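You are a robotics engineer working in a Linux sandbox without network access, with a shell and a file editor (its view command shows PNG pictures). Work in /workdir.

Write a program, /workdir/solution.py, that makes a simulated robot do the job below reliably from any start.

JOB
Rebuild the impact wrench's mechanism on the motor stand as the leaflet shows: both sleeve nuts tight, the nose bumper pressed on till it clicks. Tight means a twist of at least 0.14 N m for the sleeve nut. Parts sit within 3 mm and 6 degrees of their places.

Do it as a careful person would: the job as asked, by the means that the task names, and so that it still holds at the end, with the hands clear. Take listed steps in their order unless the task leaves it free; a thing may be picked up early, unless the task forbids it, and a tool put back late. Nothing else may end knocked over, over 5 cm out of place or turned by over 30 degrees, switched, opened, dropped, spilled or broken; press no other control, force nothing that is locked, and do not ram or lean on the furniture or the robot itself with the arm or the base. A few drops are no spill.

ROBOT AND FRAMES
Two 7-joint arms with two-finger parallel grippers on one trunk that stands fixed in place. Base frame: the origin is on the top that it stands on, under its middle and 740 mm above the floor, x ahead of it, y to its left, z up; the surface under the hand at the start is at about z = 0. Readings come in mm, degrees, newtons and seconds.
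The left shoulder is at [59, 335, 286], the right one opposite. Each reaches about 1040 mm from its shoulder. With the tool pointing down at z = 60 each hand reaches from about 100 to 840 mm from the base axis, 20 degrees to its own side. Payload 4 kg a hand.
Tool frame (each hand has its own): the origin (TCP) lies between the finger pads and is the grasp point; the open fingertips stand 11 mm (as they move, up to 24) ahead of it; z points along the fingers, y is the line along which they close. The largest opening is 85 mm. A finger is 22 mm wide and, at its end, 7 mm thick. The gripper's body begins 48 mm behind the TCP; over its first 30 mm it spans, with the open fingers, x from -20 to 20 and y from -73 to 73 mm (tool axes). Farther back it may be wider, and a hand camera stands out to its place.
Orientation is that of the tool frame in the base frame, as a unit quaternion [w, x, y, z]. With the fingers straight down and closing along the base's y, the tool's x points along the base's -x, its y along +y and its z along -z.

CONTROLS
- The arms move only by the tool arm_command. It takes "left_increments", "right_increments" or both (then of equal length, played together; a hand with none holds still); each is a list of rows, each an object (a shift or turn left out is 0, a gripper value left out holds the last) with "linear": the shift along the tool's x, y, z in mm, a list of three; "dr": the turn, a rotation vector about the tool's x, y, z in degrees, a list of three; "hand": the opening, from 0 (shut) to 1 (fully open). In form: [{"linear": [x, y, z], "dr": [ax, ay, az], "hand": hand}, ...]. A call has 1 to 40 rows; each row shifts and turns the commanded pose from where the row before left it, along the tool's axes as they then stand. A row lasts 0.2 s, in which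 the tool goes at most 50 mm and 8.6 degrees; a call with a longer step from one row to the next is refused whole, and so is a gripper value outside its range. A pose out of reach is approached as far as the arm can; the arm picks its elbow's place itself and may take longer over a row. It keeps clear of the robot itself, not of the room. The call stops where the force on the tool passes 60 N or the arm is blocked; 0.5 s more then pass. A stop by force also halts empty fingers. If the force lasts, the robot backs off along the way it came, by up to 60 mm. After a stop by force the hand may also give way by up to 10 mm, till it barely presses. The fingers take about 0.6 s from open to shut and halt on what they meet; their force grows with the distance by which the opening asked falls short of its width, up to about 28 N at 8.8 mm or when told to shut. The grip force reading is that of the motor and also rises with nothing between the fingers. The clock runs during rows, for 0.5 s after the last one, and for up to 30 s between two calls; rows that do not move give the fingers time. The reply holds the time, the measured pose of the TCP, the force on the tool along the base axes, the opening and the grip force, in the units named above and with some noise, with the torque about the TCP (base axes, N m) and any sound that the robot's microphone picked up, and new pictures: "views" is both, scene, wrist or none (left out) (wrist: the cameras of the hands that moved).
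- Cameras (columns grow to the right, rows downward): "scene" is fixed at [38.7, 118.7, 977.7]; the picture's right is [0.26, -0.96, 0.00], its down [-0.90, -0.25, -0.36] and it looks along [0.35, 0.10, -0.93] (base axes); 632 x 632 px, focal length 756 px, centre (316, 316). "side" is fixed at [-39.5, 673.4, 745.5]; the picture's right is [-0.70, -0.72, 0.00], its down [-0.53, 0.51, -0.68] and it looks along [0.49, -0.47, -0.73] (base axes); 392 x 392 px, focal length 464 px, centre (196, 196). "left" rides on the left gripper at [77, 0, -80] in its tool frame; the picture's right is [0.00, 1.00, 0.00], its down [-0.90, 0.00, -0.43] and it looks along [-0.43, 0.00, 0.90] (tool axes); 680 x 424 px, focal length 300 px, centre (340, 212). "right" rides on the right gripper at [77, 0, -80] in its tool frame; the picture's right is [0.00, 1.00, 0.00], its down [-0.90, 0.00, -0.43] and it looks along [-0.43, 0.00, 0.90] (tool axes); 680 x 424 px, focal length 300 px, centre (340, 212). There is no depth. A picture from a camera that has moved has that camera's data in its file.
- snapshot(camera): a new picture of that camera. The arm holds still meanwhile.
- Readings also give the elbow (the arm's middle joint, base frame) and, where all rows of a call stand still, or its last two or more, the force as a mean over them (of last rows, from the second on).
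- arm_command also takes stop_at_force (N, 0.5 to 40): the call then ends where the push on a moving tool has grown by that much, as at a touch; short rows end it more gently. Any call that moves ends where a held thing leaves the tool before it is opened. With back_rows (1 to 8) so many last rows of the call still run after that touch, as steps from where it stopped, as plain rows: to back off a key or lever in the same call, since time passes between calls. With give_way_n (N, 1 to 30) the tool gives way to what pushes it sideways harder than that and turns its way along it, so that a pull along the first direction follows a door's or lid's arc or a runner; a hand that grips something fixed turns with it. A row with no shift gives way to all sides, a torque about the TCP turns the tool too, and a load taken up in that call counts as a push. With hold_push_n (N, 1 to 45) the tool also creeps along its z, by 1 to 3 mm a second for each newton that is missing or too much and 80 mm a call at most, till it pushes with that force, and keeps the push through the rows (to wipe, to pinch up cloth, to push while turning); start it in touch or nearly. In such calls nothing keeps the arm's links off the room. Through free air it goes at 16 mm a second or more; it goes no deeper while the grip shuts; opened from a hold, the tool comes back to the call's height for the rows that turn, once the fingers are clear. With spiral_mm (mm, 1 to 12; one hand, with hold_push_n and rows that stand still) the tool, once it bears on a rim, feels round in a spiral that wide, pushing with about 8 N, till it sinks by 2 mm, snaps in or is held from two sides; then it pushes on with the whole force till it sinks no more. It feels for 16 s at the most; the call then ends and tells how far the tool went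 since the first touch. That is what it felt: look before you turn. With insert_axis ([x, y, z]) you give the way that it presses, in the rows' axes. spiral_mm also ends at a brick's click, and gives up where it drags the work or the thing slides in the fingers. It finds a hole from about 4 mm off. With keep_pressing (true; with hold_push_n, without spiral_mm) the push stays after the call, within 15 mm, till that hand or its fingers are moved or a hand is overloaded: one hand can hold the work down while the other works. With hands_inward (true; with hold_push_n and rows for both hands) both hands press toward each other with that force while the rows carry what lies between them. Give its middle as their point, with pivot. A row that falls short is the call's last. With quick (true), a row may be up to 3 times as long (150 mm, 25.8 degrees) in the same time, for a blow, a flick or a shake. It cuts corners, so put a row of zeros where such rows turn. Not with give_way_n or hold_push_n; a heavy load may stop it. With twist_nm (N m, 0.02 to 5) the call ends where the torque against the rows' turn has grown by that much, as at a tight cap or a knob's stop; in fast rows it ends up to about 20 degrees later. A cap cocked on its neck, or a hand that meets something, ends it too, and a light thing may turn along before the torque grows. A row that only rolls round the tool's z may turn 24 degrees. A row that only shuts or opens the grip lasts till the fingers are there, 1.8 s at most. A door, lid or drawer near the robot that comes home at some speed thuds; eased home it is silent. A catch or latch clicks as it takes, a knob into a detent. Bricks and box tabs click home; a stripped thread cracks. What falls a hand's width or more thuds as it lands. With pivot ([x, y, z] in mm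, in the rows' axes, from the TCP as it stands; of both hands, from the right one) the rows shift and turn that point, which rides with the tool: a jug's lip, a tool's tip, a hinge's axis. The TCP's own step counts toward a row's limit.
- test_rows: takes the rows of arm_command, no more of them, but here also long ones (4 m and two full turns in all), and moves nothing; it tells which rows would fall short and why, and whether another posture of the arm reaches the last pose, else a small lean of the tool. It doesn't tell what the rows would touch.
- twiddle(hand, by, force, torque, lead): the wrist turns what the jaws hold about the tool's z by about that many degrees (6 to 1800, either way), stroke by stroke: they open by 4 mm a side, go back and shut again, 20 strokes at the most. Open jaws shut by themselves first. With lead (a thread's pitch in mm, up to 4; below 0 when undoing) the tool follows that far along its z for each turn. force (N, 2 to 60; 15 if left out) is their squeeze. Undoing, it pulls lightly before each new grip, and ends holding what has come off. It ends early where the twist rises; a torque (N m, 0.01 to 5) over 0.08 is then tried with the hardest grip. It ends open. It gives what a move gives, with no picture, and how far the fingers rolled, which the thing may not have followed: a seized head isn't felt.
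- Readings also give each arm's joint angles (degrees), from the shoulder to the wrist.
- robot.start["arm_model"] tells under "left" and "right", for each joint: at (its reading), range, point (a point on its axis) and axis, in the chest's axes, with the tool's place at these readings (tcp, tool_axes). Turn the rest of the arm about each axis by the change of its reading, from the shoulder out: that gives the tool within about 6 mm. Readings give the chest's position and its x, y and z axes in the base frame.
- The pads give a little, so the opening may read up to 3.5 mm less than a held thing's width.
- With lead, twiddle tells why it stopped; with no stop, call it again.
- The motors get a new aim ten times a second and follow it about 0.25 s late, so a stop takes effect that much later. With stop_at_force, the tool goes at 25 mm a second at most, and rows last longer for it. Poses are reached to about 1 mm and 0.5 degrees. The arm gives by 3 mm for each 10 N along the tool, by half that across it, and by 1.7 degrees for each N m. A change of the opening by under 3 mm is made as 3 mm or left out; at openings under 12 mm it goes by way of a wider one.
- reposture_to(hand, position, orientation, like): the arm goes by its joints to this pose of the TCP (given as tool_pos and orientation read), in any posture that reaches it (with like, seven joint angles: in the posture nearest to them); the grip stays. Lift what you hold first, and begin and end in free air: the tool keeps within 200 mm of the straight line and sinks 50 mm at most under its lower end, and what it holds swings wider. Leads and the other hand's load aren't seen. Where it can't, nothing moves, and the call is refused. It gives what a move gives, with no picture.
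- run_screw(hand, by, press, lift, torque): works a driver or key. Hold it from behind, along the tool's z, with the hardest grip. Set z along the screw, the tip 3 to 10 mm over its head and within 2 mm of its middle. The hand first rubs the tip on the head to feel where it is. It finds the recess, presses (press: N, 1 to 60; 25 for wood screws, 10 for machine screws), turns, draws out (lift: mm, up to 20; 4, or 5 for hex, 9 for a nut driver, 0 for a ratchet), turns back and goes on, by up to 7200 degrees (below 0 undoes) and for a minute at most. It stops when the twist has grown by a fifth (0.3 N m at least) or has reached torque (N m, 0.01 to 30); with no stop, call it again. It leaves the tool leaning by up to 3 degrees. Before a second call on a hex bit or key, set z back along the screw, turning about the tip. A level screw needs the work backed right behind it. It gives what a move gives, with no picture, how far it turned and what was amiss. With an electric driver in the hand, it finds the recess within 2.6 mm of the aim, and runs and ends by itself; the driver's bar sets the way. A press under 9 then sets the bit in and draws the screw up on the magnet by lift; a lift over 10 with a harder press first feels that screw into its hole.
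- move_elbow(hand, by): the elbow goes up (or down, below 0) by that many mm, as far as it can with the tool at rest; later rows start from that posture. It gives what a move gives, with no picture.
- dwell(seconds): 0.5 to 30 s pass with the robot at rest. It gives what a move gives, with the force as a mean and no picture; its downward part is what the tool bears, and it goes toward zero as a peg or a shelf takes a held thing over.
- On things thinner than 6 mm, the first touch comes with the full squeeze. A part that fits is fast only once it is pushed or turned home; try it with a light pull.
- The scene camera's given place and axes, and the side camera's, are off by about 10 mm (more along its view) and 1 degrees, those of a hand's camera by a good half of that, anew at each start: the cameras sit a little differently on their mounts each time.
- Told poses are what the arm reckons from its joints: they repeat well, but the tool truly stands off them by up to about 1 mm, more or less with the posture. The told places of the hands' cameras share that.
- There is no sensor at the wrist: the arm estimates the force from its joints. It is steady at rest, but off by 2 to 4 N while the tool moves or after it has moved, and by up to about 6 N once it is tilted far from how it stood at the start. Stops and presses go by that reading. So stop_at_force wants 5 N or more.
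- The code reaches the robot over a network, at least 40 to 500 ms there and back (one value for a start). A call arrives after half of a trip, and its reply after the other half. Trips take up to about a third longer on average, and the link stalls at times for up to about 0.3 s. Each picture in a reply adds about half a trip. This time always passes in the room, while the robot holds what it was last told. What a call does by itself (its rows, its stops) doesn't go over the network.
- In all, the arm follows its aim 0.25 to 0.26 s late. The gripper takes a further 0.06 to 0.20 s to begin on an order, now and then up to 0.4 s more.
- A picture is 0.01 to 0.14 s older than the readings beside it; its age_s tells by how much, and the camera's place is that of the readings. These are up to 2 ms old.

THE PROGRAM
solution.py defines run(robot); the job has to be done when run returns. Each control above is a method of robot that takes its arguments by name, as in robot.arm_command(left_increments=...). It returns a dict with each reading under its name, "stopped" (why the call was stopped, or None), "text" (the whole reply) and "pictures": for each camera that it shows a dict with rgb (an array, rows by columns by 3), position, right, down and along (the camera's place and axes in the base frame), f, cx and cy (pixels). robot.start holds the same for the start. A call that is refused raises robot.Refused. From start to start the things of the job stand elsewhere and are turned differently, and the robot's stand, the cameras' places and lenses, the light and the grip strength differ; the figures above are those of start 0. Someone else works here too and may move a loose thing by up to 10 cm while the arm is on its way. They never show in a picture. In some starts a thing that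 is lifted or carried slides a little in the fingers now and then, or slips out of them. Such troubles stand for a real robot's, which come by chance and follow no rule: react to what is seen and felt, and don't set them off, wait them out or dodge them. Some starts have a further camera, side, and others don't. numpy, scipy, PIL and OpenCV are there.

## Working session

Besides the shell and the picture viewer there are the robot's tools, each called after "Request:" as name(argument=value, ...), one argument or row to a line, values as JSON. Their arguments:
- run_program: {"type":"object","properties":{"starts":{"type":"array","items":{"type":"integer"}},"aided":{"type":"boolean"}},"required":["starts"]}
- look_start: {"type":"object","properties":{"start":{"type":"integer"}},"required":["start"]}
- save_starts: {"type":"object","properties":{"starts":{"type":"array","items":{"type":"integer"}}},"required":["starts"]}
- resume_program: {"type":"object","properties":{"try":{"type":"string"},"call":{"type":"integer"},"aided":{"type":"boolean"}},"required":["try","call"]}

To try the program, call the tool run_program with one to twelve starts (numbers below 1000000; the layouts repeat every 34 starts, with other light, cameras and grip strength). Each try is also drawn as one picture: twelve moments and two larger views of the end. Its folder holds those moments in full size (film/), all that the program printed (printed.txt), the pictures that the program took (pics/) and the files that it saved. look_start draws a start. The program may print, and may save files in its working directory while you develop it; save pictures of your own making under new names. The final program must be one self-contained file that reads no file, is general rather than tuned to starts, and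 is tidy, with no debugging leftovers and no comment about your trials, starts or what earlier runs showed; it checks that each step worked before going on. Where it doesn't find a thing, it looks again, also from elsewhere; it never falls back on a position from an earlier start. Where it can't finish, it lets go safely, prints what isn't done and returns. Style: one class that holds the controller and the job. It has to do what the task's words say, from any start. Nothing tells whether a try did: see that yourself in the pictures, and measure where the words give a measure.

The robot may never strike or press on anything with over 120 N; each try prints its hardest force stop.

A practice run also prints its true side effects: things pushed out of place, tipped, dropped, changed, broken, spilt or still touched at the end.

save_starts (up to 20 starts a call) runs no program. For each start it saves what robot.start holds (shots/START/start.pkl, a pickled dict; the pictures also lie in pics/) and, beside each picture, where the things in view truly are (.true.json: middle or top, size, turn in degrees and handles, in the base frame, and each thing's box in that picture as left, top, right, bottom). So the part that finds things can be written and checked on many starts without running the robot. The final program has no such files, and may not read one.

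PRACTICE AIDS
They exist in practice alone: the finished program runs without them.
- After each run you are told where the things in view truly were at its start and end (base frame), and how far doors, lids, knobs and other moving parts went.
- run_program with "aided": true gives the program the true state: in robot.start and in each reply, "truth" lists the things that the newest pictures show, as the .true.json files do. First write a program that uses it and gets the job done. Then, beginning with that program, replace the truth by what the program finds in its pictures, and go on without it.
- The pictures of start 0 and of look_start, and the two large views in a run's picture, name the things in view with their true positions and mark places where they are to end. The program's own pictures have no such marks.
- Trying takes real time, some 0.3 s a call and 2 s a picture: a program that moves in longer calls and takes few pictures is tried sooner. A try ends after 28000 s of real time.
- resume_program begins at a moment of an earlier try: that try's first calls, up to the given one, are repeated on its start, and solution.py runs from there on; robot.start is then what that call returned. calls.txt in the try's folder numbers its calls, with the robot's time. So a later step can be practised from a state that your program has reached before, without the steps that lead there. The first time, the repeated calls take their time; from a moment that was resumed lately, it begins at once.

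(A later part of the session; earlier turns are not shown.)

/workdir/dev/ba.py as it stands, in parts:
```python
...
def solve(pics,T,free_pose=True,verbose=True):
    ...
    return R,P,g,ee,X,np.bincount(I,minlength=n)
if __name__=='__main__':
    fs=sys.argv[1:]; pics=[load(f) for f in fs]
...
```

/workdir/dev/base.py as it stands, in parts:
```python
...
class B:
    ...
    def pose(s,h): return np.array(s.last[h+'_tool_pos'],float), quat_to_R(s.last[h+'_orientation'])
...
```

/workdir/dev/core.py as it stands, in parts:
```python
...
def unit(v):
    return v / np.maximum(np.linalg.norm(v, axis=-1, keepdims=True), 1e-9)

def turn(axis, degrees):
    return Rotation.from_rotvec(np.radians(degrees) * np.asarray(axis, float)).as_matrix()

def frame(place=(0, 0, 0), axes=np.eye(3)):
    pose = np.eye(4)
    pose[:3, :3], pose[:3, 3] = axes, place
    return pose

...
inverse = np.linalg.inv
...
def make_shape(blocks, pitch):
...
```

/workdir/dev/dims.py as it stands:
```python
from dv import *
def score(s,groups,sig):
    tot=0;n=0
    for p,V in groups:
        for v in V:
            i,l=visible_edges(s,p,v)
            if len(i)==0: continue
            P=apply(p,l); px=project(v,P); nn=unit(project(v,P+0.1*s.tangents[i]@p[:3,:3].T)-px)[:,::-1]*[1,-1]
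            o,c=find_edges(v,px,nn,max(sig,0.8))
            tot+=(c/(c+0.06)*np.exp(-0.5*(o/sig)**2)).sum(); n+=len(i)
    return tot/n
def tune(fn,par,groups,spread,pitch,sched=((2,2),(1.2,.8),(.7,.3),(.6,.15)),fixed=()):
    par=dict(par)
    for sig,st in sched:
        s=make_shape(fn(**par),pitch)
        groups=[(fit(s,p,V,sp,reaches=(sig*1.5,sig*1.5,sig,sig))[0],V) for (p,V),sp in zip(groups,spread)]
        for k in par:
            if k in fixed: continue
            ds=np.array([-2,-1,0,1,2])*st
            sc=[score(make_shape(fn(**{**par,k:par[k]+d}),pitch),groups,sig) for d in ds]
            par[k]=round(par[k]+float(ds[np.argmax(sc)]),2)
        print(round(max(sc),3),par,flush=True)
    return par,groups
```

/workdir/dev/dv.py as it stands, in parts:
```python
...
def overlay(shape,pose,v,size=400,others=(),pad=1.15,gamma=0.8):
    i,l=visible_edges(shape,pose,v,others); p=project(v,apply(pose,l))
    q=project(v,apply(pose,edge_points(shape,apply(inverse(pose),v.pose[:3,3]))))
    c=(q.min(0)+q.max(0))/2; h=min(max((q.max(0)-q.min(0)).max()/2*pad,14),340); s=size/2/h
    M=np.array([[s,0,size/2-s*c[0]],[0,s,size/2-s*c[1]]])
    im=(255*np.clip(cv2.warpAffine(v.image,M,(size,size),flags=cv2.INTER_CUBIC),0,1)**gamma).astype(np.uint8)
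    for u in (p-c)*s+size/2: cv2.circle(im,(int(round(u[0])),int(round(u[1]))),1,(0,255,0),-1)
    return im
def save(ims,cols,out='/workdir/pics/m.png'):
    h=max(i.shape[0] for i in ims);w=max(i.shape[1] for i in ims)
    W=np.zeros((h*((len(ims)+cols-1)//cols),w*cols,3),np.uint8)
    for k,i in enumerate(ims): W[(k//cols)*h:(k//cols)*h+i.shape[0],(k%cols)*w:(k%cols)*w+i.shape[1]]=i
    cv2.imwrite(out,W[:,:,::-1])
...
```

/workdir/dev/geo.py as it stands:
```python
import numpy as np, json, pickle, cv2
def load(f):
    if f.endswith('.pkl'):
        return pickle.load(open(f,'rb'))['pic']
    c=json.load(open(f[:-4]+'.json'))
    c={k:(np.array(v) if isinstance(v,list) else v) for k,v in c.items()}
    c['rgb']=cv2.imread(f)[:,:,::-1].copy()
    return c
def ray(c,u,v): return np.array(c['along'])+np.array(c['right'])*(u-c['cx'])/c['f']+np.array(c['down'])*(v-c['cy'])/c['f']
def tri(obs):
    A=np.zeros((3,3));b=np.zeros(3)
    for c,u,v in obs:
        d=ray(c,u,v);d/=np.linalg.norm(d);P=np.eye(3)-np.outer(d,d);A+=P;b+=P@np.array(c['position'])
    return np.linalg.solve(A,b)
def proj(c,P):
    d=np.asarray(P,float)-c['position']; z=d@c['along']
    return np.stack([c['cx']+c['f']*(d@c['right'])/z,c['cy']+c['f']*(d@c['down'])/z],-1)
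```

Request:
run_program(
  starts=[1,3,9,11,13,14,17,22,29,32],
)

```text
start 1: the program ran to its end; ended at 93 s after 51 calls; force stops 0; side effects: none; picture: runs/010_start1/film.png
truly, at the start (base frame, mm): motor stand middle [285.0, 88.0, 57.0], turned -18.0 degrees; sun gear middle [314.0, 395.0, 18.0], turned -174.0 degrees; planet gear middle [276.0, 437.0, 6.0], turned -47.0 degrees; planet gear middle [161.0, 254.0, 6.0], turned -115.0 degrees; planet gear middle [268.0, 303.0, 18.0], turned 96.0 degrees; ring gear middle [308.0, 209.0, 18.0], turned -90.0 degrees; cam shaft middle [347.0, 306.0, 43.0], turned -18.0 degrees; spring seat middle [233.0, 236.0, 19.0], turned -108.0 degrees; hammer spring middle [408.0, 5.0, 23.0], turned 39.0 degrees; impact hammer middle [420.0, 279.0, 26.0], turned -16.0 degrees; square drive anvil middle [138.0, -186.0, 25.0], turned -28.0 degrees; bronze bushing middle [192.0, -71.0, 18.0], turned 159.0 degrees; hammer case middle [416.0, -106.0, 60.0], turned 73.0 degrees; sleeve nut middle [308.0, -76.0, 55.0], turned -90.0 degrees; sleeve nut middle [308.0, -146.0, 55.0], turned -90.0 degrees; nose bumper middle [196.0, -300.0, 17.0], turned -4.0 degrees
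truly, at the end (base frame, mm): motor stand middle [285.0, 88.0, 57.0], turned -18.0 degrees; sun gear middle [314.0, 395.0, 18.0], turned -174.0 degrees; planet gear middle [276.0, 437.0, 6.0], turned -47.0 degrees; planet gear middle [161.0, 254.0, 6.0], turned -115.0 degrees; planet gear middle [268.0, 303.0, 18.0], turned 96.0 degrees; ring gear middle [308.0, 209.0, 18.0], turned -90.0 degrees; cam shaft middle [347.0, 306.0, 43.0], turned -18.0 degrees; spring seat middle [233.0, 236.0, 19.0], turned -108.0 degrees; hammer spring middle [408.0, 5.0, 23.0], turned 39.0 degrees; impact hammer middle [420.0, 279.0, 26.0], turned -16.0 degrees; square drive anvil middle [138.0, -186.0, 25.0], turned -28.0 degrees; bronze bushing middle [192.0, -71.0, 18.0], turned 159.0 degrees; hammer case middle [416.0, -106.0, 60.0], turned 73.0 degrees; sleeve nut middle [308.0, -76.0, 55.0], turned -90.0 degrees; sleeve nut middle [308.0, -146.0, 55.0], turned -90.0 degrees; nose bumper middle [196.0, -300.0, 17.0], turned -4.0 degrees

start 3: the program ran to its end; ended at 106 s after 51 calls; force stops 0; side effects: none; picture: runs/010_start3/film.png
truly, at the start (base frame, mm): motor stand middle [347.0, 192.0, 57.0], turned 2.0 degrees; sun gear middle [187.0, 398.0, 6.0], turned -129.0 degrees; planet gear middle [287.0, 279.0, 18.0], turned 164.0 degrees; planet gear middle [228.0, 358.0, 18.0], turned 123.0 degrees; planet gear middle [203.0, 404.0, 6.0], turned -121.0 degrees; ring gear middle [358.0, 309.0, 18.0], turned -90.0 degrees; cam shaft middle [385.0, 414.0, 43.0], turned -63.0 degrees; spring seat middle [234.0, 445.0, 19.0], turned -4.0 degrees; hammer spring middle [488.0, 285.0, 23.0], turned 41.0 degrees; impact hammer middle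 [451.0, 399.0, 26.0], turned -90.0 degrees; square drive anvil middle [207.0, -140.0, 31.0], turned -105.0 degrees; bronze bushing middle [344.0, -210.0, 6.0], turned 148.0 degrees; hammer case middle [445.0, 20.0, 60.0], turned -180.0 degrees; sleeve nut middle [358.0, 24.0, 55.0], turned -90.0 degrees; sleeve nut middle [358.0, -46.0, 55.0], turned -90.0 degrees; nose bumper middle [279.0, -85.0, 19.0], turned -84.0 degrees
truly, at the end (base frame, mm): motor stand middle [347.0, 192.0, 57.0], turned 2.0 degrees; sun gear middle [187.0, 398.0, 6.0], turned -129.0 degrees; planet gear middle [287.0, 279.0, 18.0], turned 164.0 degrees; planet gear middle [228.0, 358.0, 18.0], turned 123.0 degrees; planet gear middle [203.0, 404.0, 6.0], turned -121.0 degrees; ring gear middle [358.0, 309.0, 18.0], turned -90.0 degrees; cam shaft middle [385.0, 414.0, 43.0], turned -63.0 degrees; spring seat middle [234.0, 445.0, 19.0], turned -4.0 degrees; hammer spring middle [488.0, 285.0, 23.0], turned 41.0 degrees; impact hammer middle [451.0, 399.0, 26.0], turned -90.0 degrees; square drive anvil middle [207.0, -140.0, 31.0], turned -105.0 degrees; bronze bushing middle [344.0, -210.0, 6.0], turned 148.0 degrees; hammer case middle [445.0, 20.0, 60.0], turned -180.0 degrees; sleeve nut middle [358.0, 24.0, 55.0], turned -90.0 degrees; sleeve nut middle [358.0, -46.0, 55.0], turned -90.0 degrees; nose bumper middle [279.0, -85.0, 19.0], turned -84.0 degrees

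start 9: the program ran to its end; ended at 94 s after 51 calls; force stops 0; side effects: none; picture: runs/010_start9/film.png
truly, at the start (base frame, mm): motor stand middle [381.0, -36.0, 57.0], turned -90.0 degrees; sun gear middle [213.0, 126.0, 6.0], turned 112.0 degrees; planet gear middle [375.0, 243.0, 18.0], turned 112.0 degrees; planet gear middle [327.0, 304.0, 18.0], turned 127.0 degrees; planet gear middle [255.0, 236.0, 18.0], turned -123.0 degrees; ring gear middle [350.0, 83.0, 18.0], turned 96.0 degrees; cam shaft middle [330.0, 192.0, 43.0], turned -122.0 degrees; spring seat middle [161.0, 152.0, 7.0], turned 85.0 degrees; hammer spring middle [484.0, -105.0, 23.0], turned 36.0 degrees; impact hammer middle [464.0, 141.0, 26.0], turned -42.0 degrees; square drive anvil middle [355.0, -366.0, 37.0], turned 24.0 degrees; bronze bushing middle [303.0, -389.0, 18.0], turned 66.0 degrees; hammer case middle [446.0, -226.0, 60.0], turned -90.0 degrees; sleeve nut middle [358.0, -176.0, 55.0], turned -90.0 degrees; sleeve nut middle [358.0, -246.0, 55.0], turned -90.0 degrees; nose bumper middle [123.0, -108.0, 7.0], turned 117.0 degrees
truly, at the end (base frame, mm): motor stand middle [381.0, -36.0, 57.0], turned -90.0 degrees; sun gear middle [213.0, 126.0, 6.0], turned 112.0 degrees; planet gear middle [375.0, 243.0, 18.0], turned 112.0 degrees; planet gear middle [327.0, 304.0, 18.0], turned 127.0 degrees; planet gear middle [255.0, 236.0, 18.0], turned -123.0 degrees; ring gear middle [350.0, 83.0, 18.0], turned 96.0 degrees; cam shaft middle [330.0, 192.0, 43.0], turned -122.0 degrees; spring seat middle [161.0, 152.0, 7.0], turned 85.0 degrees; hammer spring middle [484.0, -105.0, 23.0], turned 36.0 degrees; impact hammer middle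 [464.0, 141.0, 26.0], turned -42.0 degrees; square drive anvil middle [355.0, -366.0, 37.0], turned 24.0 degrees; bronze bushing middle [303.0, -389.0, 18.0], turned 66.0 degrees; hammer case middle [446.0, -226.0, 60.0], turned -90.0 degrees; sleeve nut middle [358.0, -176.0, 55.0], turned -90.0 degrees; sleeve nut middle [358.0, -246.0, 55.0], turned -90.0 degrees; nose bumper middle [123.0, -108.0, 7.0], turned 117.0 degrees

start 11: the program ran to its end; ended at 99 s after 51 calls; force stops 0; side effects: none; picture: runs/010_start11/film.png
truly, at the start (base frame, mm): motor stand middle [342.0, -27.0, 57.0], turned -24.0 degrees; sun gear middle [285.0, 159.0, 18.0], turned 160.0 degrees; planet gear middle [386.0, 260.0, 18.0], turned -56.0 degrees; planet gear middle [237.0, 195.0, 18.0], turned -67.0 degrees; planet gear middle [315.0, 341.0, 8.0], turned 2.0 degrees; ring gear middle [382.0, 117.0, 18.0], turned -94.0 degrees; cam shaft middle [358.0, 199.0, 43.0], turned -90.0 degrees; spring seat middle [375.0, 309.0, 19.0], turned 167.0 degrees; hammer spring middle [475.0, 90.0, 23.0], turned 104.0 degrees; impact hammer middle [488.0, 171.0, 26.0], turned -6.0 degrees; square drive anvil middle [309.0, -377.0, 37.0], turned -105.0 degrees; bronze bushing middle [227.0, -315.0, 18.0], turned 27.0 degrees; hammer case middle [431.0, -185.0, 60.0], turned -108.0 degrees; sleeve nut middle [358.0, -176.0, 55.0], turned -90.0 degrees; sleeve nut middle [358.0, -246.0, 55.0], turned -90.0 degrees; nose bumper middle [168.0, -131.0, 7.0], turned -113.0 degrees
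truly, at the end (base frame, mm): motor stand middle [342.0, -27.0, 57.0], turned -24.0 degrees; sun gear middle [285.0, 159.0, 18.0], turned 160.0 degrees; planet gear middle [386.0, 260.0, 18.0], turned -56.0 degrees; planet gear middle [237.0, 195.0, 18.0], turned -67.0 degrees; planet gear middle [315.0, 341.0, 8.0], turned 2.0 degrees; ring gear middle [382.0, 117.0, 18.0], turned -94.0 degrees; cam shaft middle [358.0, 199.0, 43.0], turned -90.0 degrees; spring seat middle [375.0, 309.0, 19.0], turned 167.0 degrees; hammer spring middle [475.0, 90.0, 23.0], turned 104.0 degrees; impact hammer middle [488.0, 171.0, 26.0], turned -6.0 degrees; square drive anvil middle [309.0, -377.0, 37.0], turned -105.0 degrees; bronze bushing middle [227.0, -315.0, 18.0], turned 27.0 degrees; hammer case middle [431.0, -185.0, 60.0], turned -108.0 degrees; sleeve nut middle [358.0, -176.0, 55.0], turned -90.0 degrees; sleeve nut middle [358.0, -246.0, 55.0], turned -90.0 degrees; nose bumper middle [168.0, -131.0, 7.0], turned -113.0 degrees

start 13: the program ran to its end; ended at 110 s after 51 calls; force stops 0; side effects: none; picture: runs/010_start13/film.png
truly, at the start (base frame, mm): motor stand middle [396.0, -38.0, 57.0], turned -84.0 degrees; sun gear middle [300.0, 259.0, 18.0], turned -151.0 degrees; planet gear middle [191.0, 165.0, 6.0], turned 125.0 degrees; planet gear middle [353.0, 338.0, 6.0], turned -42.0 degrees; planet gear middle [271.0, 26.0, 18.0], turned -138.0 degrees; ring gear middle [358.0, 109.0, 18.0], turned -90.0 degrees; cam shaft middle [358.0, 199.0, 43.0], turned -90.0 degrees; spring seat middle [119.0, 140.0, 7.0], turned 7.0 degrees; hammer spring middle [422.0, 116.0, 23.0], turned 147.0 degrees; impact hammer middle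 [423.0, 207.0, 26.0], turned 24.0 degrees; square drive anvil middle [260.0, -129.0, 37.0], turned -46.0 degrees; bronze bushing middle [301.0, -71.0, 18.0], turned 64.0 degrees; hammer case middle [446.0, -226.0, 60.0], turned -90.0 degrees; sleeve nut middle [358.0, -176.0, 55.0], turned -90.0 degrees; sleeve nut middle [358.0, -246.0, 55.0], turned -90.0 degrees; nose bumper middle [309.0, -402.0, 16.0], turned -164.0 degrees
truly, at the end (base frame, mm): motor stand middle [396.0, -38.0, 57.0], turned -84.0 degrees; sun gear middle [300.0, 259.0, 18.0], turned -151.0 degrees; planet gear middle [191.0, 165.0, 6.0], turned 125.0 degrees; planet gear middle [353.0, 338.0, 6.0], turned -42.0 degrees; planet gear middle [271.0, 26.0, 18.0], turned -138.0 degrees; ring gear middle [358.0, 109.0, 18.0], turned -90.0 degrees; cam shaft middle [358.0, 199.0, 43.0], turned -90.0 degrees; spring seat middle [119.0, 140.0, 7.0], turned 7.0 degrees; hammer spring middle [422.0, 116.0, 23.0], turned 147.0 degrees; impact hammer middle [423.0, 207.0, 26.0], turned 24.0 degrees; square drive anvil middle [260.0, -129.0, 37.0], turned -46.0 degrees; bronze bushing middle [301.0, -71.0, 18.0], turned 64.0 degrees; hammer case middle [446.0, -226.0, 60.0], turned -90.0 degrees; sleeve nut middle [358.0, -176.0, 55.0], turned -90.0 degrees; sleeve nut middle [358.0, -246.0, 55.0], turned -90.0 degrees; nose bumper middle [309.0, -402.0, 16.0], turned -164.0 degrees

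start 14: the program ran to its end; ended at 113 s after 51 calls; force stops 0; side effects: none; picture: runs/010_start14/film.png
truly, at the start (base frame, mm): motor stand middle [347.0, 144.0, 57.0], turned -162.0 degrees; sun gear middle [270.0, 376.0, 18.0], turned 109.0 degrees; planet gear middle [306.0, 436.0, 18.0], turned -15.0 degrees; planet gear middle [166.0, 332.0, 6.0], turned -132.0 degrees; planet gear middle [244.0, 429.0, 18.0], turned 23.0 degrees; ring gear middle [481.0, 221.0, 18.0], turned 4.0 degrees; cam shaft middle [333.0, 384.0, 43.0], turned 140.0 degrees; spring seat middle [339.0, 505.0, 19.0], turned -179.0 degrees; hammer spring middle [410.0, 332.0, 23.0], turned 36.0 degrees; impact hammer middle [334.0, 269.0, 26.0], turned -58.0 degrees; square drive anvil middle [177.0, 0.0, 10.0], turned 64.0 degrees; bronze bushing middle [179.0, 79.0, 6.0], turned 169.0 degrees; hammer case middle [446.0, -26.0, 60.0], turned -90.0 degrees; sleeve nut middle [358.0, 24.0, 55.0], turned -90.0 degrees; sleeve nut middle [358.0, -46.0, 55.0], turned -90.0 degrees; nose bumper middle [353.0, -135.0, 19.0], turned 139.0 degrees
truly, at the end (base frame, mm): motor stand middle [347.0, 144.0, 57.0], turned -162.0 degrees; sun gear middle [270.0, 376.0, 18.0], turned 109.0 degrees; planet gear middle [306.0, 436.0, 18.0], turned -15.0 degrees; planet gear middle [166.0, 332.0, 6.0], turned -132.0 degrees; planet gear middle [244.0, 429.0, 18.0], turned 23.0 degrees; ring gear middle [481.0, 221.0, 18.0], turned 4.0 degrees; cam shaft middle [333.0, 384.0, 43.0], turned 140.0 degrees; spring seat middle [339.0, 505.0, 19.0], turned -179.0 degrees; hammer spring middle [410.0, 332.0, 23.0], turned 36.0 degrees; impact hammer middle [334.0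, 269.0, 26.0], turned -58.0 degrees; square drive anvil middle [177.0, 0.0, 10.0], turned 64.0 degrees; bronze bushing middle [179.0, 79.0, 6.0], turned 169.0 degrees; hammer case middle [446.0, -26.0, 60.0], turned -90.0 degrees; sleeve nut middle [358.0, 24.0, 55.0], turned -90.0 degrees; sleeve nut middle [358.0, -46.0, 55.0], turned -90.0 degrees; nose bumper middle [353.0, -135.0, 19.0], turned 139.0 degrees

start 17: the program ran to its end; ended at 91 s after 51 calls; force stops 0; side effects: none; picture: runs/010_start17/film.png
truly, at the start (base frame, mm): motor stand middle [361.0, 71.0, 57.0], turned -173.0 degrees; sun gear middle [242.0, 296.0, 18.0], turned -12.0 degrees; planet gear middle [328.0, 409.0, 18.0], turned 124.0 degrees; planet gear middle [210.0, 408.0, 8.0], turned -89.0 degrees; planet gear middle [181.0, 363.0, 6.0], turned -91.0 degrees; ring gear middle [383.0, 243.0, 18.0], turned 164.0 degrees; cam shaft middle [337.0, 322.0, 43.0], turned -67.0 degrees; spring seat middle [335.0, 497.0, 7.0], turned -88.0 degrees; hammer spring middle [454.0, 217.0, 23.0], turned 144.0 degrees; impact hammer middle [485.0, 305.0, 26.0], turned -112.0 degrees; square drive anvil middle [202.0, -102.0, 25.0], turned -179.0 degrees; bronze bushing middle [313.0, -122.0, 18.0], turned 5.0 degrees; hammer case middle [446.0, -76.0, 60.0], turned -90.0 degrees; sleeve nut middle [358.0, -26.0, 55.0], turned -90.0 degrees; sleeve nut middle [358.0, -96.0, 55.0], turned -90.0 degrees; nose bumper middle [344.0, -255.0, 15.0], turned -153.0 degrees
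truly, at the end (base frame, mm): motor stand middle [361.0, 71.0, 57.0], turned -173.0 degrees; sun gear middle [242.0, 296.0, 18.0], turned -12.0 degrees; planet gear middle [328.0, 409.0, 18.0], turned 124.0 degrees; planet gear middle [210.0, 408.0, 8.0], turned -89.0 degrees; planet gear middle [181.0, 363.0, 6.0], turned -91.0 degrees; ring gear middle [383.0, 243.0, 18.0], turned 164.0 degrees; cam shaft middle [337.0, 322.0, 43.0], turned -67.0 degrees; spring seat middle [335.0, 497.0, 7.0], turned -88.0 degrees; hammer spring middle [454.0, 217.0, 23.0], turned 144.0 degrees; impact hammer middle [485.0, 305.0, 26.0], turned -112.0 degrees; square drive anvil middle [202.0, -102.0, 25.0], turned -179.0 degrees; bronze bushing middle [313.0, -122.0, 18.0], turned 5.0 degrees; hammer case middle [446.0, -76.0, 60.0], turned -90.0 degrees; sleeve nut middle [358.0, -26.0, 55.0], turned -90.0 degrees; sleeve nut middle [358.0, -96.0, 55.0], turned -90.0 degrees; nose bumper middle [344.0, -255.0, 15.0], turned -153.0 degrees

start 22: the program ran to its end; ended at 116 s after 51 calls; force stops 0; side effects: none; picture: runs/010_start22/film.png
truly, at the start (base frame, mm): motor stand middle [381.0, 164.0, 57.0], turned -90.0 degrees; sun gear middle [362.0, 466.0, 18.0], turned -47.0 degrees; planet gear middle [382.0, 518.0, 18.0], turned -94.0 degrees; planet gear middle [187.0, 368.0, 6.0], turned -153.0 degrees; planet gear middle [303.0, 225.0, 18.0], turned -81.0 degrees; ring gear middle [441.0, 361.0, 18.0], turned -176.0 degrees; cam shaft middle [463.0, 280.0, 43.0], turned -47.0 degrees; spring seat middle [255.0, 387.0, 19.0], turned 100.0 degrees; hammer spring middle [473.0, 119.0, 23.0], turned -69.0 degrees; impact hammer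 middle [527.0, 417.0, 21.0], turned -164.0 degrees; square drive anvil middle [252.0, -70.0, 37.0], turned 179.0 degrees; bronze bushing middle [264.0, -6.0, 18.0], turned -157.0 degrees; hammer case middle [470.0, -29.0, 60.0], turned 77.0 degrees; sleeve nut middle [358.0, 24.0, 55.0], turned -90.0 degrees; sleeve nut middle [358.0, -46.0, 55.0], turned -90.0 degrees; nose bumper middle [210.0, 117.0, 13.0], turned -93.0 degrees
truly, at the end (base frame, mm): motor stand middle [381.0, 164.0, 57.0], turned -90.0 degrees; sun gear middle [362.0, 466.0, 18.0], turned -47.0 degrees; planet gear middle [382.0, 518.0, 18.0], turned -94.0 degrees; planet gear middle [187.0, 368.0, 6.0], turned -153.0 degrees; planet gear middle [303.0, 225.0, 18.0], turned -81.0 degrees; ring gear middle [441.0, 361.0, 18.0], turned -176.0 degrees; cam shaft middle [463.0, 280.0, 43.0], turned -47.0 degrees; spring seat middle [255.0, 387.0, 19.0], turned 100.0 degrees; hammer spring middle [473.0, 119.0, 23.0], turned -69.0 degrees; impact hammer middle [527.0, 417.0, 21.0], turned -164.0 degrees; square drive anvil middle [252.0, -70.0, 37.0], turned 179.0 degrees; bronze bushing middle [264.0, -6.0, 18.0], turned -157.0 degrees; hammer case middle [470.0, -29.0, 60.0], turned 77.0 degrees; sleeve nut middle [358.0, 24.0, 55.0], turned -90.0 degrees; sleeve nut middle [358.0, -46.0, 55.0], turned -90.0 degrees; nose bumper middle [210.0, 117.0, 13.0], turned -93.0 degrees

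start 29: the program ran to its end; ended at 98 s after 51 calls; force stops 0; side effects: none; picture: runs/010_start29/film.png
truly, at the start (base frame, mm): motor stand middle [291.0, 63.0, 57.0], turned 54.0 degrees; sun gear middle [340.0, 403.0, 18.0], turned -59.0 degrees; planet gear middle [183.0, 363.0, 18.0], turned -135.0 degrees; planet gear middle [166.0, 228.0, 6.0], turned -43.0 degrees; planet gear middle [183.0, 317.0, 18.0], turned 84.0 degrees; ring gear middle [279.0, 229.0, 18.0], turned -98.0 degrees; cam shaft middle [423.0, 195.0, 43.0], turned 94.0 degrees; spring seat middle [257.0, 382.0, 19.0], turned 122.0 degrees; hammer spring middle [368.0, 195.0, 23.0], turned 109.0 degrees; impact hammer middle [401.0, 299.0, 26.0], turned -90.0 degrees; square drive anvil middle [178.0, -330.0, 10.0], turned 159.0 degrees; bronze bushing middle [166.0, -114.0, 12.0], turned 67.0 degrees; hammer case middle [396.0, -126.0, 60.0], turned -90.0 degrees; sleeve nut middle [308.0, -76.0, 55.0], turned -90.0 degrees; sleeve nut middle [308.0, -146.0, 55.0], turned -90.0 degrees; nose bumper middle [137.0, 16.0, 7.0], turned -86.0 degrees
truly, at the end (base frame, mm): motor stand middle [291.0, 63.0, 57.0], turned 54.0 degrees; sun gear middle [340.0, 403.0, 18.0], turned -59.0 degrees; planet gear middle [183.0, 363.0, 18.0], turned -135.0 degrees; planet gear middle [166.0, 228.0, 6.0], turned -43.0 degrees; planet gear middle [183.0, 317.0, 18.0], turned 84.0 degrees; ring gear middle [279.0, 229.0, 18.0], turned -98.0 degrees; cam shaft middle [423.0, 195.0, 43.0], turned 94.0 degrees; spring seat middle [257.0, 382.0, 19.0], turned 122.0 degrees; hammer spring middle [368.0, 195.0, 23.0], turned 109.0 degrees; impact hammer middle [401.0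, 299.0, 26.0], turned -90.0 degrees; square drive anvil middle [178.0, -330.0, 10.0], turned 159.0 degrees; bronze bushing middle [166.0, -114.0, 12.0], turned 67.0 degrees; hammer case middle [396.0, -126.0, 60.0], turned -90.0 degrees; sleeve nut middle [308.0, -76.0, 55.0], turned -90.0 degrees; sleeve nut middle [308.0, -146.0, 55.0], turned -90.0 degrees; nose bumper middle [137.0, 16.0, 7.0], turned -86.0 degrees

start 32: the program ran to its end; ended at 117 s after 51 calls; force stops 0; side effects: none; picture: runs/010_start32/film.png
truly, at the start (base frame, mm): motor stand middle [362.0, -63.0, 57.0], turned -114.0 degrees; sun gear middle [184.0, 127.0, 6.0], turned -133.0 degrees; planet gear middle [319.0, 265.0, 18.0], turned 150.0 degrees; planet gear middle [235.0, 213.0, 18.0], turned 159.0 degrees; planet gear middle [279.0, 204.0, 18.0], turned 162.0 degrees; ring gear middle [355.0, 82.0, 18.0], turned -178.0 degrees; cam shaft middle [405.0, 218.0, 43.0], turned 67.0 degrees; spring seat middle [333.0, 330.0, 16.0], turned -164.0 degrees; hammer spring middle [443.0, 80.0, 23.0], turned 15.0 degrees; impact hammer middle [427.0, 149.0, 26.0], turned 95.0 degrees; square drive anvil middle [189.0, -72.0, 25.0], turned 129.0 degrees; bronze bushing middle [259.0, -307.0, 18.0], turned 90.0 degrees; hammer case middle [446.0, -226.0, 60.0], turned -90.0 degrees; sleeve nut middle [358.0, -176.0, 55.0], turned -90.0 degrees; sleeve nut middle [358.0, -246.0, 55.0], turned -90.0 degrees; nose bumper middle [360.0, -292.0, 19.0], turned 98.0 degrees
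truly, at the end (base frame, mm): motor stand middle [362.0, -63.0, 57.0], turned -114.0 degrees; sun gear middle [184.0, 127.0, 6.0], turned -133.0 degrees; planet gear middle [319.0, 265.0, 18.0], turned 150.0 degrees; planet gear middle [235.0, 213.0, 18.0], turned 159.0 degrees; planet gear middle [279.0, 204.0, 18.0], turned 162.0 degrees; ring gear middle [355.0, 82.0, 18.0], turned -178.0 degrees; cam shaft middle [405.0, 218.0, 43.0], turned 67.0 degrees; spring seat middle [333.0, 330.0, 16.0], turned -164.0 degrees; hammer spring middle [443.0, 80.0, 23.0], turned 15.0 degrees; impact hammer middle [427.0, 149.0, 26.0], turned 95.0 degrees; square drive anvil middle [189.0, -72.0, 25.0], turned 129.0 degrees; bronze bushing middle [259.0, -307.0, 18.0], turned 90.0 degrees; hammer case middle [446.0, -226.0, 60.0], turned -90.0 degrees; sleeve nut middle [358.0, -176.0, 55.0], turned -90.0 degrees; sleeve nut middle [358.0, -246.0, 55.0], turned -90.0 degrees; nose bumper middle [360.0, -292.0, 19.0], turned 98.0 degrees
```

```bash
cd /workdir; grep -c REFUSED runs/010_start*/log.txt | tr '\n' ' '; grep -h '^go' runs/010_start*/log.txt | grep -v None$ | head
```

```text
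runs/010_start1/log.txt:0 runs/010_start11/log.txt:0 runs/010_start13/log.txt:0 runs/010_start14/log.txt:0 runs/010_start17/log.txt:0 runs/010_start22/log.txt:0 runs/010_start29/log.txt:0 runs/010_start3/log.txt:0 runs/010_start32/log.txt:0 runs/010_start9/log.txt:0 
```

```bash
cd /workdir/dev && cat > cal.py <<'EOF'
from dv import *
from scipy.sparse import coo_matrix
from scipy.sparse.csgraph import connected_components

def rays(view, pixels):
    return unit(np.concatenate([(pixels - view.centre) / view.f, np.ones_like(pixels[..., :1])], -1) @ view.pose[:3, :3].T)

def match_features(views):
    """Follows spots of texture through the views: the view, the spot and the pixel of each sighting."""
    sift = cv2.SIFT_create(1500, contrastThreshold=0.008, enable_precise_upscale=True)
    pixels, marks = [], []
    for view in views:
        grey = np.uint8(255 * view.image.mean(2))
        keys, mark = sift.detectAndCompute(grey, np.uint8(view.free))
        pixels.append(np.array([key.pt for key in keys]).reshape(-1, 2))
        marks.append(np.sqrt(mark / mark.sum(1, keepdims=True)) if keys else None)
    first = np.cumsum([0] + [len(p) for p in pixels])
    links = [np.zeros((2, 0), int)]
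    for i, j in itertools.combinations([k for k, p in enumerate(pixels) if len(p) > 10], 2):
        likeness = marks[i] @ marks[j].T
        a, b = np.arange(len(likeness)), likeness.argmax(1)
        best = likeness[a, b]
        mutual = best >= likeness.max(0)[b]
        likeness[a, b] = 0
        u, v = rays(views[i], pixels[i]), rays(views[j], pixels[j][b])
        miss = abs(unit(np.cross(u, v)) @ (views[i].pose[:3, 3] - views[j].pose[:3, 3]))
        good = mutual & (1 - best < 0.55 * (1 - likeness.max(1))) & (miss < 25)
        if good.sum() >= 6:
            links.append(np.stack([first[i] + a[good], first[j] + b[good]]))
    links = np.hstack(links)
    spot = connected_components(coo_matrix((np.ones(links.shape[1]), tuple(links)), shape=(first[-1],) * 2))[1]
    which = np.repeat(np.arange(len(views)), np.diff(first))
    count = np.bincount(spot)
    distinct = np.bincount(np.unique(np.stack([spot, which]), axis=1)[0])
    keep = ((count >= 3) & (count == distinct))[spot]
    return which[keep], np.unique(spot[keep], return_inverse=True)[1], np.vstack(pixels)[keep]

def summed(index, values, count):
    total = np.zeros((count,) + values.shape[1:])
    np.add.at(total, index, values)
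    return total

def small_move(step):
    return frame(step[:3], Rotation.from_rotvec(step[3:]).as_matrix())

def adjust_views(views):
    """Bundle adjustment: corrects the views' poses; gives each camera's seat on its mount and the spots' places."""
    which, spot, pixels = match_features(views)
    n, m = len(views), spot.max() + 1
    told = np.array([view.pose for view in views])
    f, centre = views[0].f, views[0].centre
    ways = unit(np.einsum('kij,kj->ki', told[which, :3, :3], np.c_[(pixels - centre) / f, np.ones(len(pixels))]))
    across = np.eye(3) - ways[:, :, None] * ways[:, None]
    spots = np.linalg.solve(summed(spot, across, m) + 1e-4 * np.eye(3), summed(spot, across @ told[which, :3, 3:], m))[..., 0]
    hands = np.array([view.hand for view in views])
    prior = inverse(np.kron(hands[:, None] == hands, np.diag([8.0] * 3 + [0.012] * 3) ** 2)
                    + np.kron(np.eye(n), np.diag([0.4] * 3 + [0.001] * 3) ** 2))
    shifts = np.zeros((n, 6))
    for scale in np.maximum(12 * 0.7 ** np.arange(16), 0.8):
        poses = (told @ np.array([small_move(shift) for shift in shifts]))[which]
        local = np.einsum('kij,ki->kj', poses[:, :3, :3], spots[spot] - poses[:, :3, 3])
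        depth = np.maximum(local[:, 2:], 50)
        error = pixels - centre - f * local[:, :2] / depth
        weight = 1 / (1 + (error ** 2).sum(1) / scale ** 2) ** 2
        slope = f / depth[:, None] * (np.eye(2, 3) - (local[:, :2] / depth)[:, :, None] * Z)
        by_spot = slope @ poses[:, :3, :3].transpose(0, 2, 1)
        by_view = np.concatenate([-slope, np.cross(slope, local[:, None])], 2)
        spot_t, view_t = (j.transpose(0, 2, 1) * weight[:, None, None] for j in (by_spot, by_view))
        doubt = inverse(summed(spot, spot_t @ by_spot, m) + 1e-4 * np.eye(3))
        pull = summed(spot, spot_t @ error[..., None], m).ravel()
        mixed, eased = np.zeros((2, n, 6, m, 3))
        mixed[which, :, spot], eased[which, :, spot] = view_t @ by_spot, view_t @ by_spot @ doubt[spot]
        mixed, eased = mixed.reshape(6 * n, -1), eased.reshape(6 * n, -1)
        step = np.linalg.solve(block_diag(*summed(which, view_t @ by_view, n)) + prior - eased @ mixed.T,
                               summed(which, view_t @ error[..., None], n).ravel() - prior @ shifts.ravel() - eased @ pull)
        shifts += step.reshape(n, 6)
        spots += (doubt @ (pull - step @ mixed).reshape(m, 3, 1))[..., 0]
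    for view, shift in zip(views, shifts):
        view.pose = view.pose @ small_move(shift)
    sure = (np.bincount(spot, weight > 0.4) >= 3) & (np.trace(doubt, axis1=1, axis2=2) < 25)
    adjust_views.info=(shifts,np.bincount(which,weight>0.4,n),np.median(np.linalg.norm(error,axis=1)))
    return {hand: small_move(shifts[hands == hand].mean(0)) for hand in set(hands)}, spots[sure]
from scipy.linalg import block_diag
def survey(d,cache=True):
    V=[]
    for h in('right','left'):
        for k in range(12):
            v=view(f'{d}/{h}{k}.pkl',[0]*6); v.hand=h; V.append(v)
    if cache and os.path.exists(d+'/ba.pk'):
        P,mounts,spots=pickle.load(open(d+'/ba.pk','rb'))
        for v,p in zip(V,P): v.pose=p
    else:
        mounts,spots=adjust_views(V); pickle.dump(([v.pose for v in V],mounts,spots),open(d+'/ba.pk','wb'))
    return V,mounts,spots
DIRS=sorted(glob.glob('/workdir/runs/009_*')+glob.glob('/workdir/runs/010_*'),key=lambda d:int(d.split('start')[1]))
if __name__=='__main__':
    import time
    for d in DIRS:
        t=time.time(); V,m,S=survey(d,False); sh,cnt,e=adjust_views.info; k=np.array([1,1,1,1e3,1e3,1e3])
        z=S[:,2]
        print(d[-7:],round(time.time()-t,1),len(S),round(e,2),int(cnt.min()),'R',sh[:12].mean(0)*k,'L',sh[12:].mean(0)*k,'sd',(sh[:12].std(0)*k).round(1),'z',np.median(z[abs(z)<4]).round(2),np.median(z[abs(z-12)<4]).round(2))
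EOF
python3 cal.py
```

```text
_start0 2.8 784 0.15 86 R [-7.54  0.36  0.73 -1.6   5.33 -2.56] L [-2.3   0.22  7.45  6.99 -4.43 -1.35] sd [0.1 0.2 0.1 0.3 0.4 0.1] z -1.5 10.4
_start1 2.8 667 0.18 99 R [-0.3  -2.59 -3.67 -5.21 -4.31 -7.9 ] L [  6.58   1.03 -18.69   6.25  -1.75  -2.12] sd [0.2 0.2 0.1 0.4 0.4 0.2] z -1.08 10.48
_start3 2.8 566 0.18 45 R [-5.83 -0.86  3.85  0.67 -4.54 -5.75] L [ 1.07  3.24 -7.15 10.2  -0.92  3.98] sd [0.1 0.1 0.1 0.2 0.2 0.2] z 0.04 12.06
_start9 2.7 679 0.18 50 R [ 4.92  4.52 10.75  3.02 -2.25  2.6 ] L [-1.53 -2.28  4.76  1.25  1.33 -6.96] sd [0.3 0.4 0.2 0.9 0.8 0.2] z -1.62 10.36
start10 2.9 925 0.15 76 R [ 6.87  3.23  3.79 10.37 -1.24 -2.99] L [ 0.62  0.57  9.2   3.82 -0.52 -6.27] sd [0.1 0.2 0.1 0.3 0.3 0.4] z 0.62 12.63
start11 2.9 694 0.17 82 R [ 3.6  -8.51  0.98  1.76 -9.42  1.87] L [  0.27   1.08   7.3    0.73  -4.77 -10.05] sd [0.2 0.1 0.1 0.2 0.3 0.2] z -0.59 11.33
start13 2.7 643 0.2 78 R [ 8.78  2.32 13.07 -0.91  9.48 -1.88] L [-0.83 -2.56 -0.48  9.73 -0.22  0.77] sd [0.1 0.1 0.1 0.2 0.3 0.1] z -0.07 11.83
start14 2.9 797 0.15 106 R [ 0.28 -1.65 -3.95  3.01  6.04  6.46] L [-0.24 -0.67  2.84  7.94  0.71 11.21] sd [0.1 0.1 0.1 0.2 0.2 0.2] z 0.08 12.58
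start17 2.7 581 0.18 25 R [-0.32 -3.01 15.03  0.29 -0.27 -5.01] L [-4.5   3.77 -3.56 11.53  6.4  -0.51] sd [0.2 0.3 0.1 0.7 0.6 0.2] z -2.73 9.67
start22 2.7 528 0.19 36 R [-0.57  2.89 -1.48  2.64  3.3   5.37] L [-2.77  4.96 -0.78 -4.12 -9.13  0.93] sd [0.2 0.2 0.1 0.5 0.5 0.2] z 0.61 12.42
start29 2.6 575 0.22 48 R [ 1.66 -0.57  4.89  5.35 -5.62  6.48] L [-0.94 -3.81  3.89  2.04  8.29 -6.73] sd [0.2 0.2 0.1 0.3 0.4 0.2] z -0.21 11.9
start32 2.9 1003 0.18 133 R [-5.33 -4.63  7.61 -3.67 -2.39  7.83] L [-1.01  1.75 -1.33 -0.34 -5.84 -2.09] sd [0.1 0.2 0.1 0.4 0.3 0.2] z -0.57 11.68
```

```bash
cd /workdir/dev && cat > cal2.py <<'EOF'
from cal import *
import cal
for d in DIRS[::1]:
    V=[]
    for h in('right','left'):
        for k in range(12):
            v=view(f'{d}/{h}{k}.pkl',[0]*6); v.hand=h; V.append(v)
    P=[v.pose for v in V]; mf=cal.match_features if not hasattr(cal,'mf') else cal.mf; cal.mf=mf; M=mf(V); cal.match_features=lambda v:M
    out=[]
    for f in (298.4,299.4,300.4,301.4,302.4):
        for v,p in zip(V,P): v.pose=p; v.f=f
        m,S=adjust_views(V); sh,c,e=adjust_views.info; z=S[:,2]
        out.append('%.3f %.1f'%(e,np.median(z[abs(z-12)<5])))
    A=np.c_[S[:,:2]-[350,0],np.ones(len(S))]; k=abs(z-np.median(z[abs(z-12)<5]))<1.5
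    print(d[-7:],out,'slope mrad',np.linalg.lstsq(A[k],z[k])[0][:2]*1000)
EOF
python3 cal2.py
```

```text
_start0 ['0.157 10.6', '0.153 10.5', '0.151 10.4', '0.151 10.3', '0.157 10.2'] slope mrad [-1.01 -0.62]
_start1 ['0.183 10.8', '0.180 10.6', '0.178 10.5', '0.178 10.3', '0.182 10.2'] slope mrad [-1.67 -2.03]
_start3 ['0.184 12.4', '0.179 12.2', '0.178 12.1', '0.178 11.9', '0.181 11.7'] slope mrad [-1.94  0.81]
_start9 ['0.184 10.5', '0.179 10.4', '0.176 10.4', '0.177 10.3', '0.179 10.2'] slope mrad [-0.99 -0.19]
start10 ['0.156 12.7', '0.154 12.7', '0.154 12.6', '0.154 12.6', '0.157 12.6'] slope mrad [-0.    0.25]
start11 ['0.174 11.4', '0.170 11.4', '0.168 11.3', '0.168 11.3', '0.171 11.2'] slope mrad [-0.47  1.23]
start13 ['0.202 12.0', '0.198 11.9', '0.198 11.8', '0.199 11.8', '0.201 11.7'] slope mrad [-0.79  0.76]
start14 ['0.161 12.8', '0.156 12.7', '0.153 12.6', '0.154 12.5', '0.159 12.4'] slope mrad [1.19 0.29]
start17 ['0.180 9.9', '0.175 9.8', '0.175 9.6', '0.178 9.5', '0.178 9.4'] slope mrad [-1.17  1.63]
start22 ['0.197 12.8', '0.193 12.6', '0.191 12.4', '0.189 12.2', '0.190 12.0'] slope mrad [-1.07  0.28]
start29 ['0.226 12.2', '0.225 12.1', '0.222 11.9', '0.222 11.7', '0.226 11.6'] slope mrad [-2.05 -0.11]
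start32 ['0.184 11.7', '0.180 11.7', '0.178 11.7', '0.178 11.7', '0.180 11.7'] slope mrad [-0.01  1.49]
```

```bash
cd /workdir/dev && cat > fg.py <<'EOF'
from cal import *
from dims import *
MOUNT=frame([77,0,-80],turn(Y,-25.48)@np.array([[0,-1,0],[1,0,0],[0,0,1.]]))
PAD=frame([0,0,0],np.array([Z,X,Y]).T)
def fn(tip=10.9,w=42.65,t=7,b=22,c=4,L=37.5): return [Block(L,b,c,w,w+t,tip-L/2),Block(L,b,c,-w-t,-w,tip-L/2)]
G=[]
for d in DIRS:
    V,m,S=survey(d)
    for h in('right','left'):
        v=[v for v in V if v.hand==h]; free=np.zeros((424,680),np.float32); free[3:-3,3:-3]=1
        G.append((PAD,[SimpleNamespace(image=np.median([u.image for u in v],0).astype(np.float32),pose=MOUNT@m[h],f=300.4,centre=v[0].centre,free=free)]))
par,G2=tune(fn,dict(t=7,b=22,c=4,L=37.5),G[::2],[[3,3,3,.05,.05,.05]]*12,1.5)
s=make_shape(fn(**par),1.5); ims=[]
for p,V in G:
    q,sc=fit(s,p,V,[3,3,3,.05,.05,.05],reaches=(4,3,2,1.5,1,1)); print(q[:3,3],round(sc,2))
    ims.append(overlay(s,q,V[0],1000,gamma=.5)[270:730])
save([ims[0],ims[6],ims[16]],1)
EOF
python3 fg.py
```

```text
0.472 {'t': 7.0, 'b': 22.0, 'c': 4.0, 'L': 37.5}
0.442 {'t': 7.0, 'b': 22.0, 'c': 4.0, 'L': 37.5}
0.381 {'t': 6.7, 'b': 22.0, 'c': 4.6, 'L': 37.5}
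0.434 {'t': 6.7, 'b': 21.85, 'c': 4.6, 'L': 37.5}
[-0.18 -0.08  0.99] 0.58
[ 0.17 -0.15  0.24] 0.45
[-0.09  0.12  0.93] 0.43
[ 2.42  0.1  -4.27] 0.45
[-0.11  0.04  0.41] 0.53
[ 0.29 -0.2  -0.86] 0.42
[-0.16  0.09  0.85] 0.58
[0.01 0.14 0.4 ] 0.54
[-0.08 -0.08  0.51] 0.54
[ 0.35  0.02 -0.71] 0.51
[-0.03 -0.16  1.02] 0.62
[ 0.1  -0.01 -0.14] 0.54
[-0.06  0.01  0.37] 0.4
[ 0.25 -0.   -0.53] 0.41
[-0.1  -0.01  0.27] 0.52
[ 0.19 -0.08 -0.72] 0.47
[-0.16 -0.21  1.1 ] 0.39
[-0.11 -0.19  0.4 ] 0.49
[ 0.08 -0.12  0.28] 0.41
[ 0.28 -0.17 -0.82] 0.4
[-0.06  0.    0.8 ] 0.52
[ 0.38  0.04 -0.45] 0.38
[ 0.13 -0.04  0.8 ] 0.46
[ 0.28 -0.14 -0.7 ] 0.38
```

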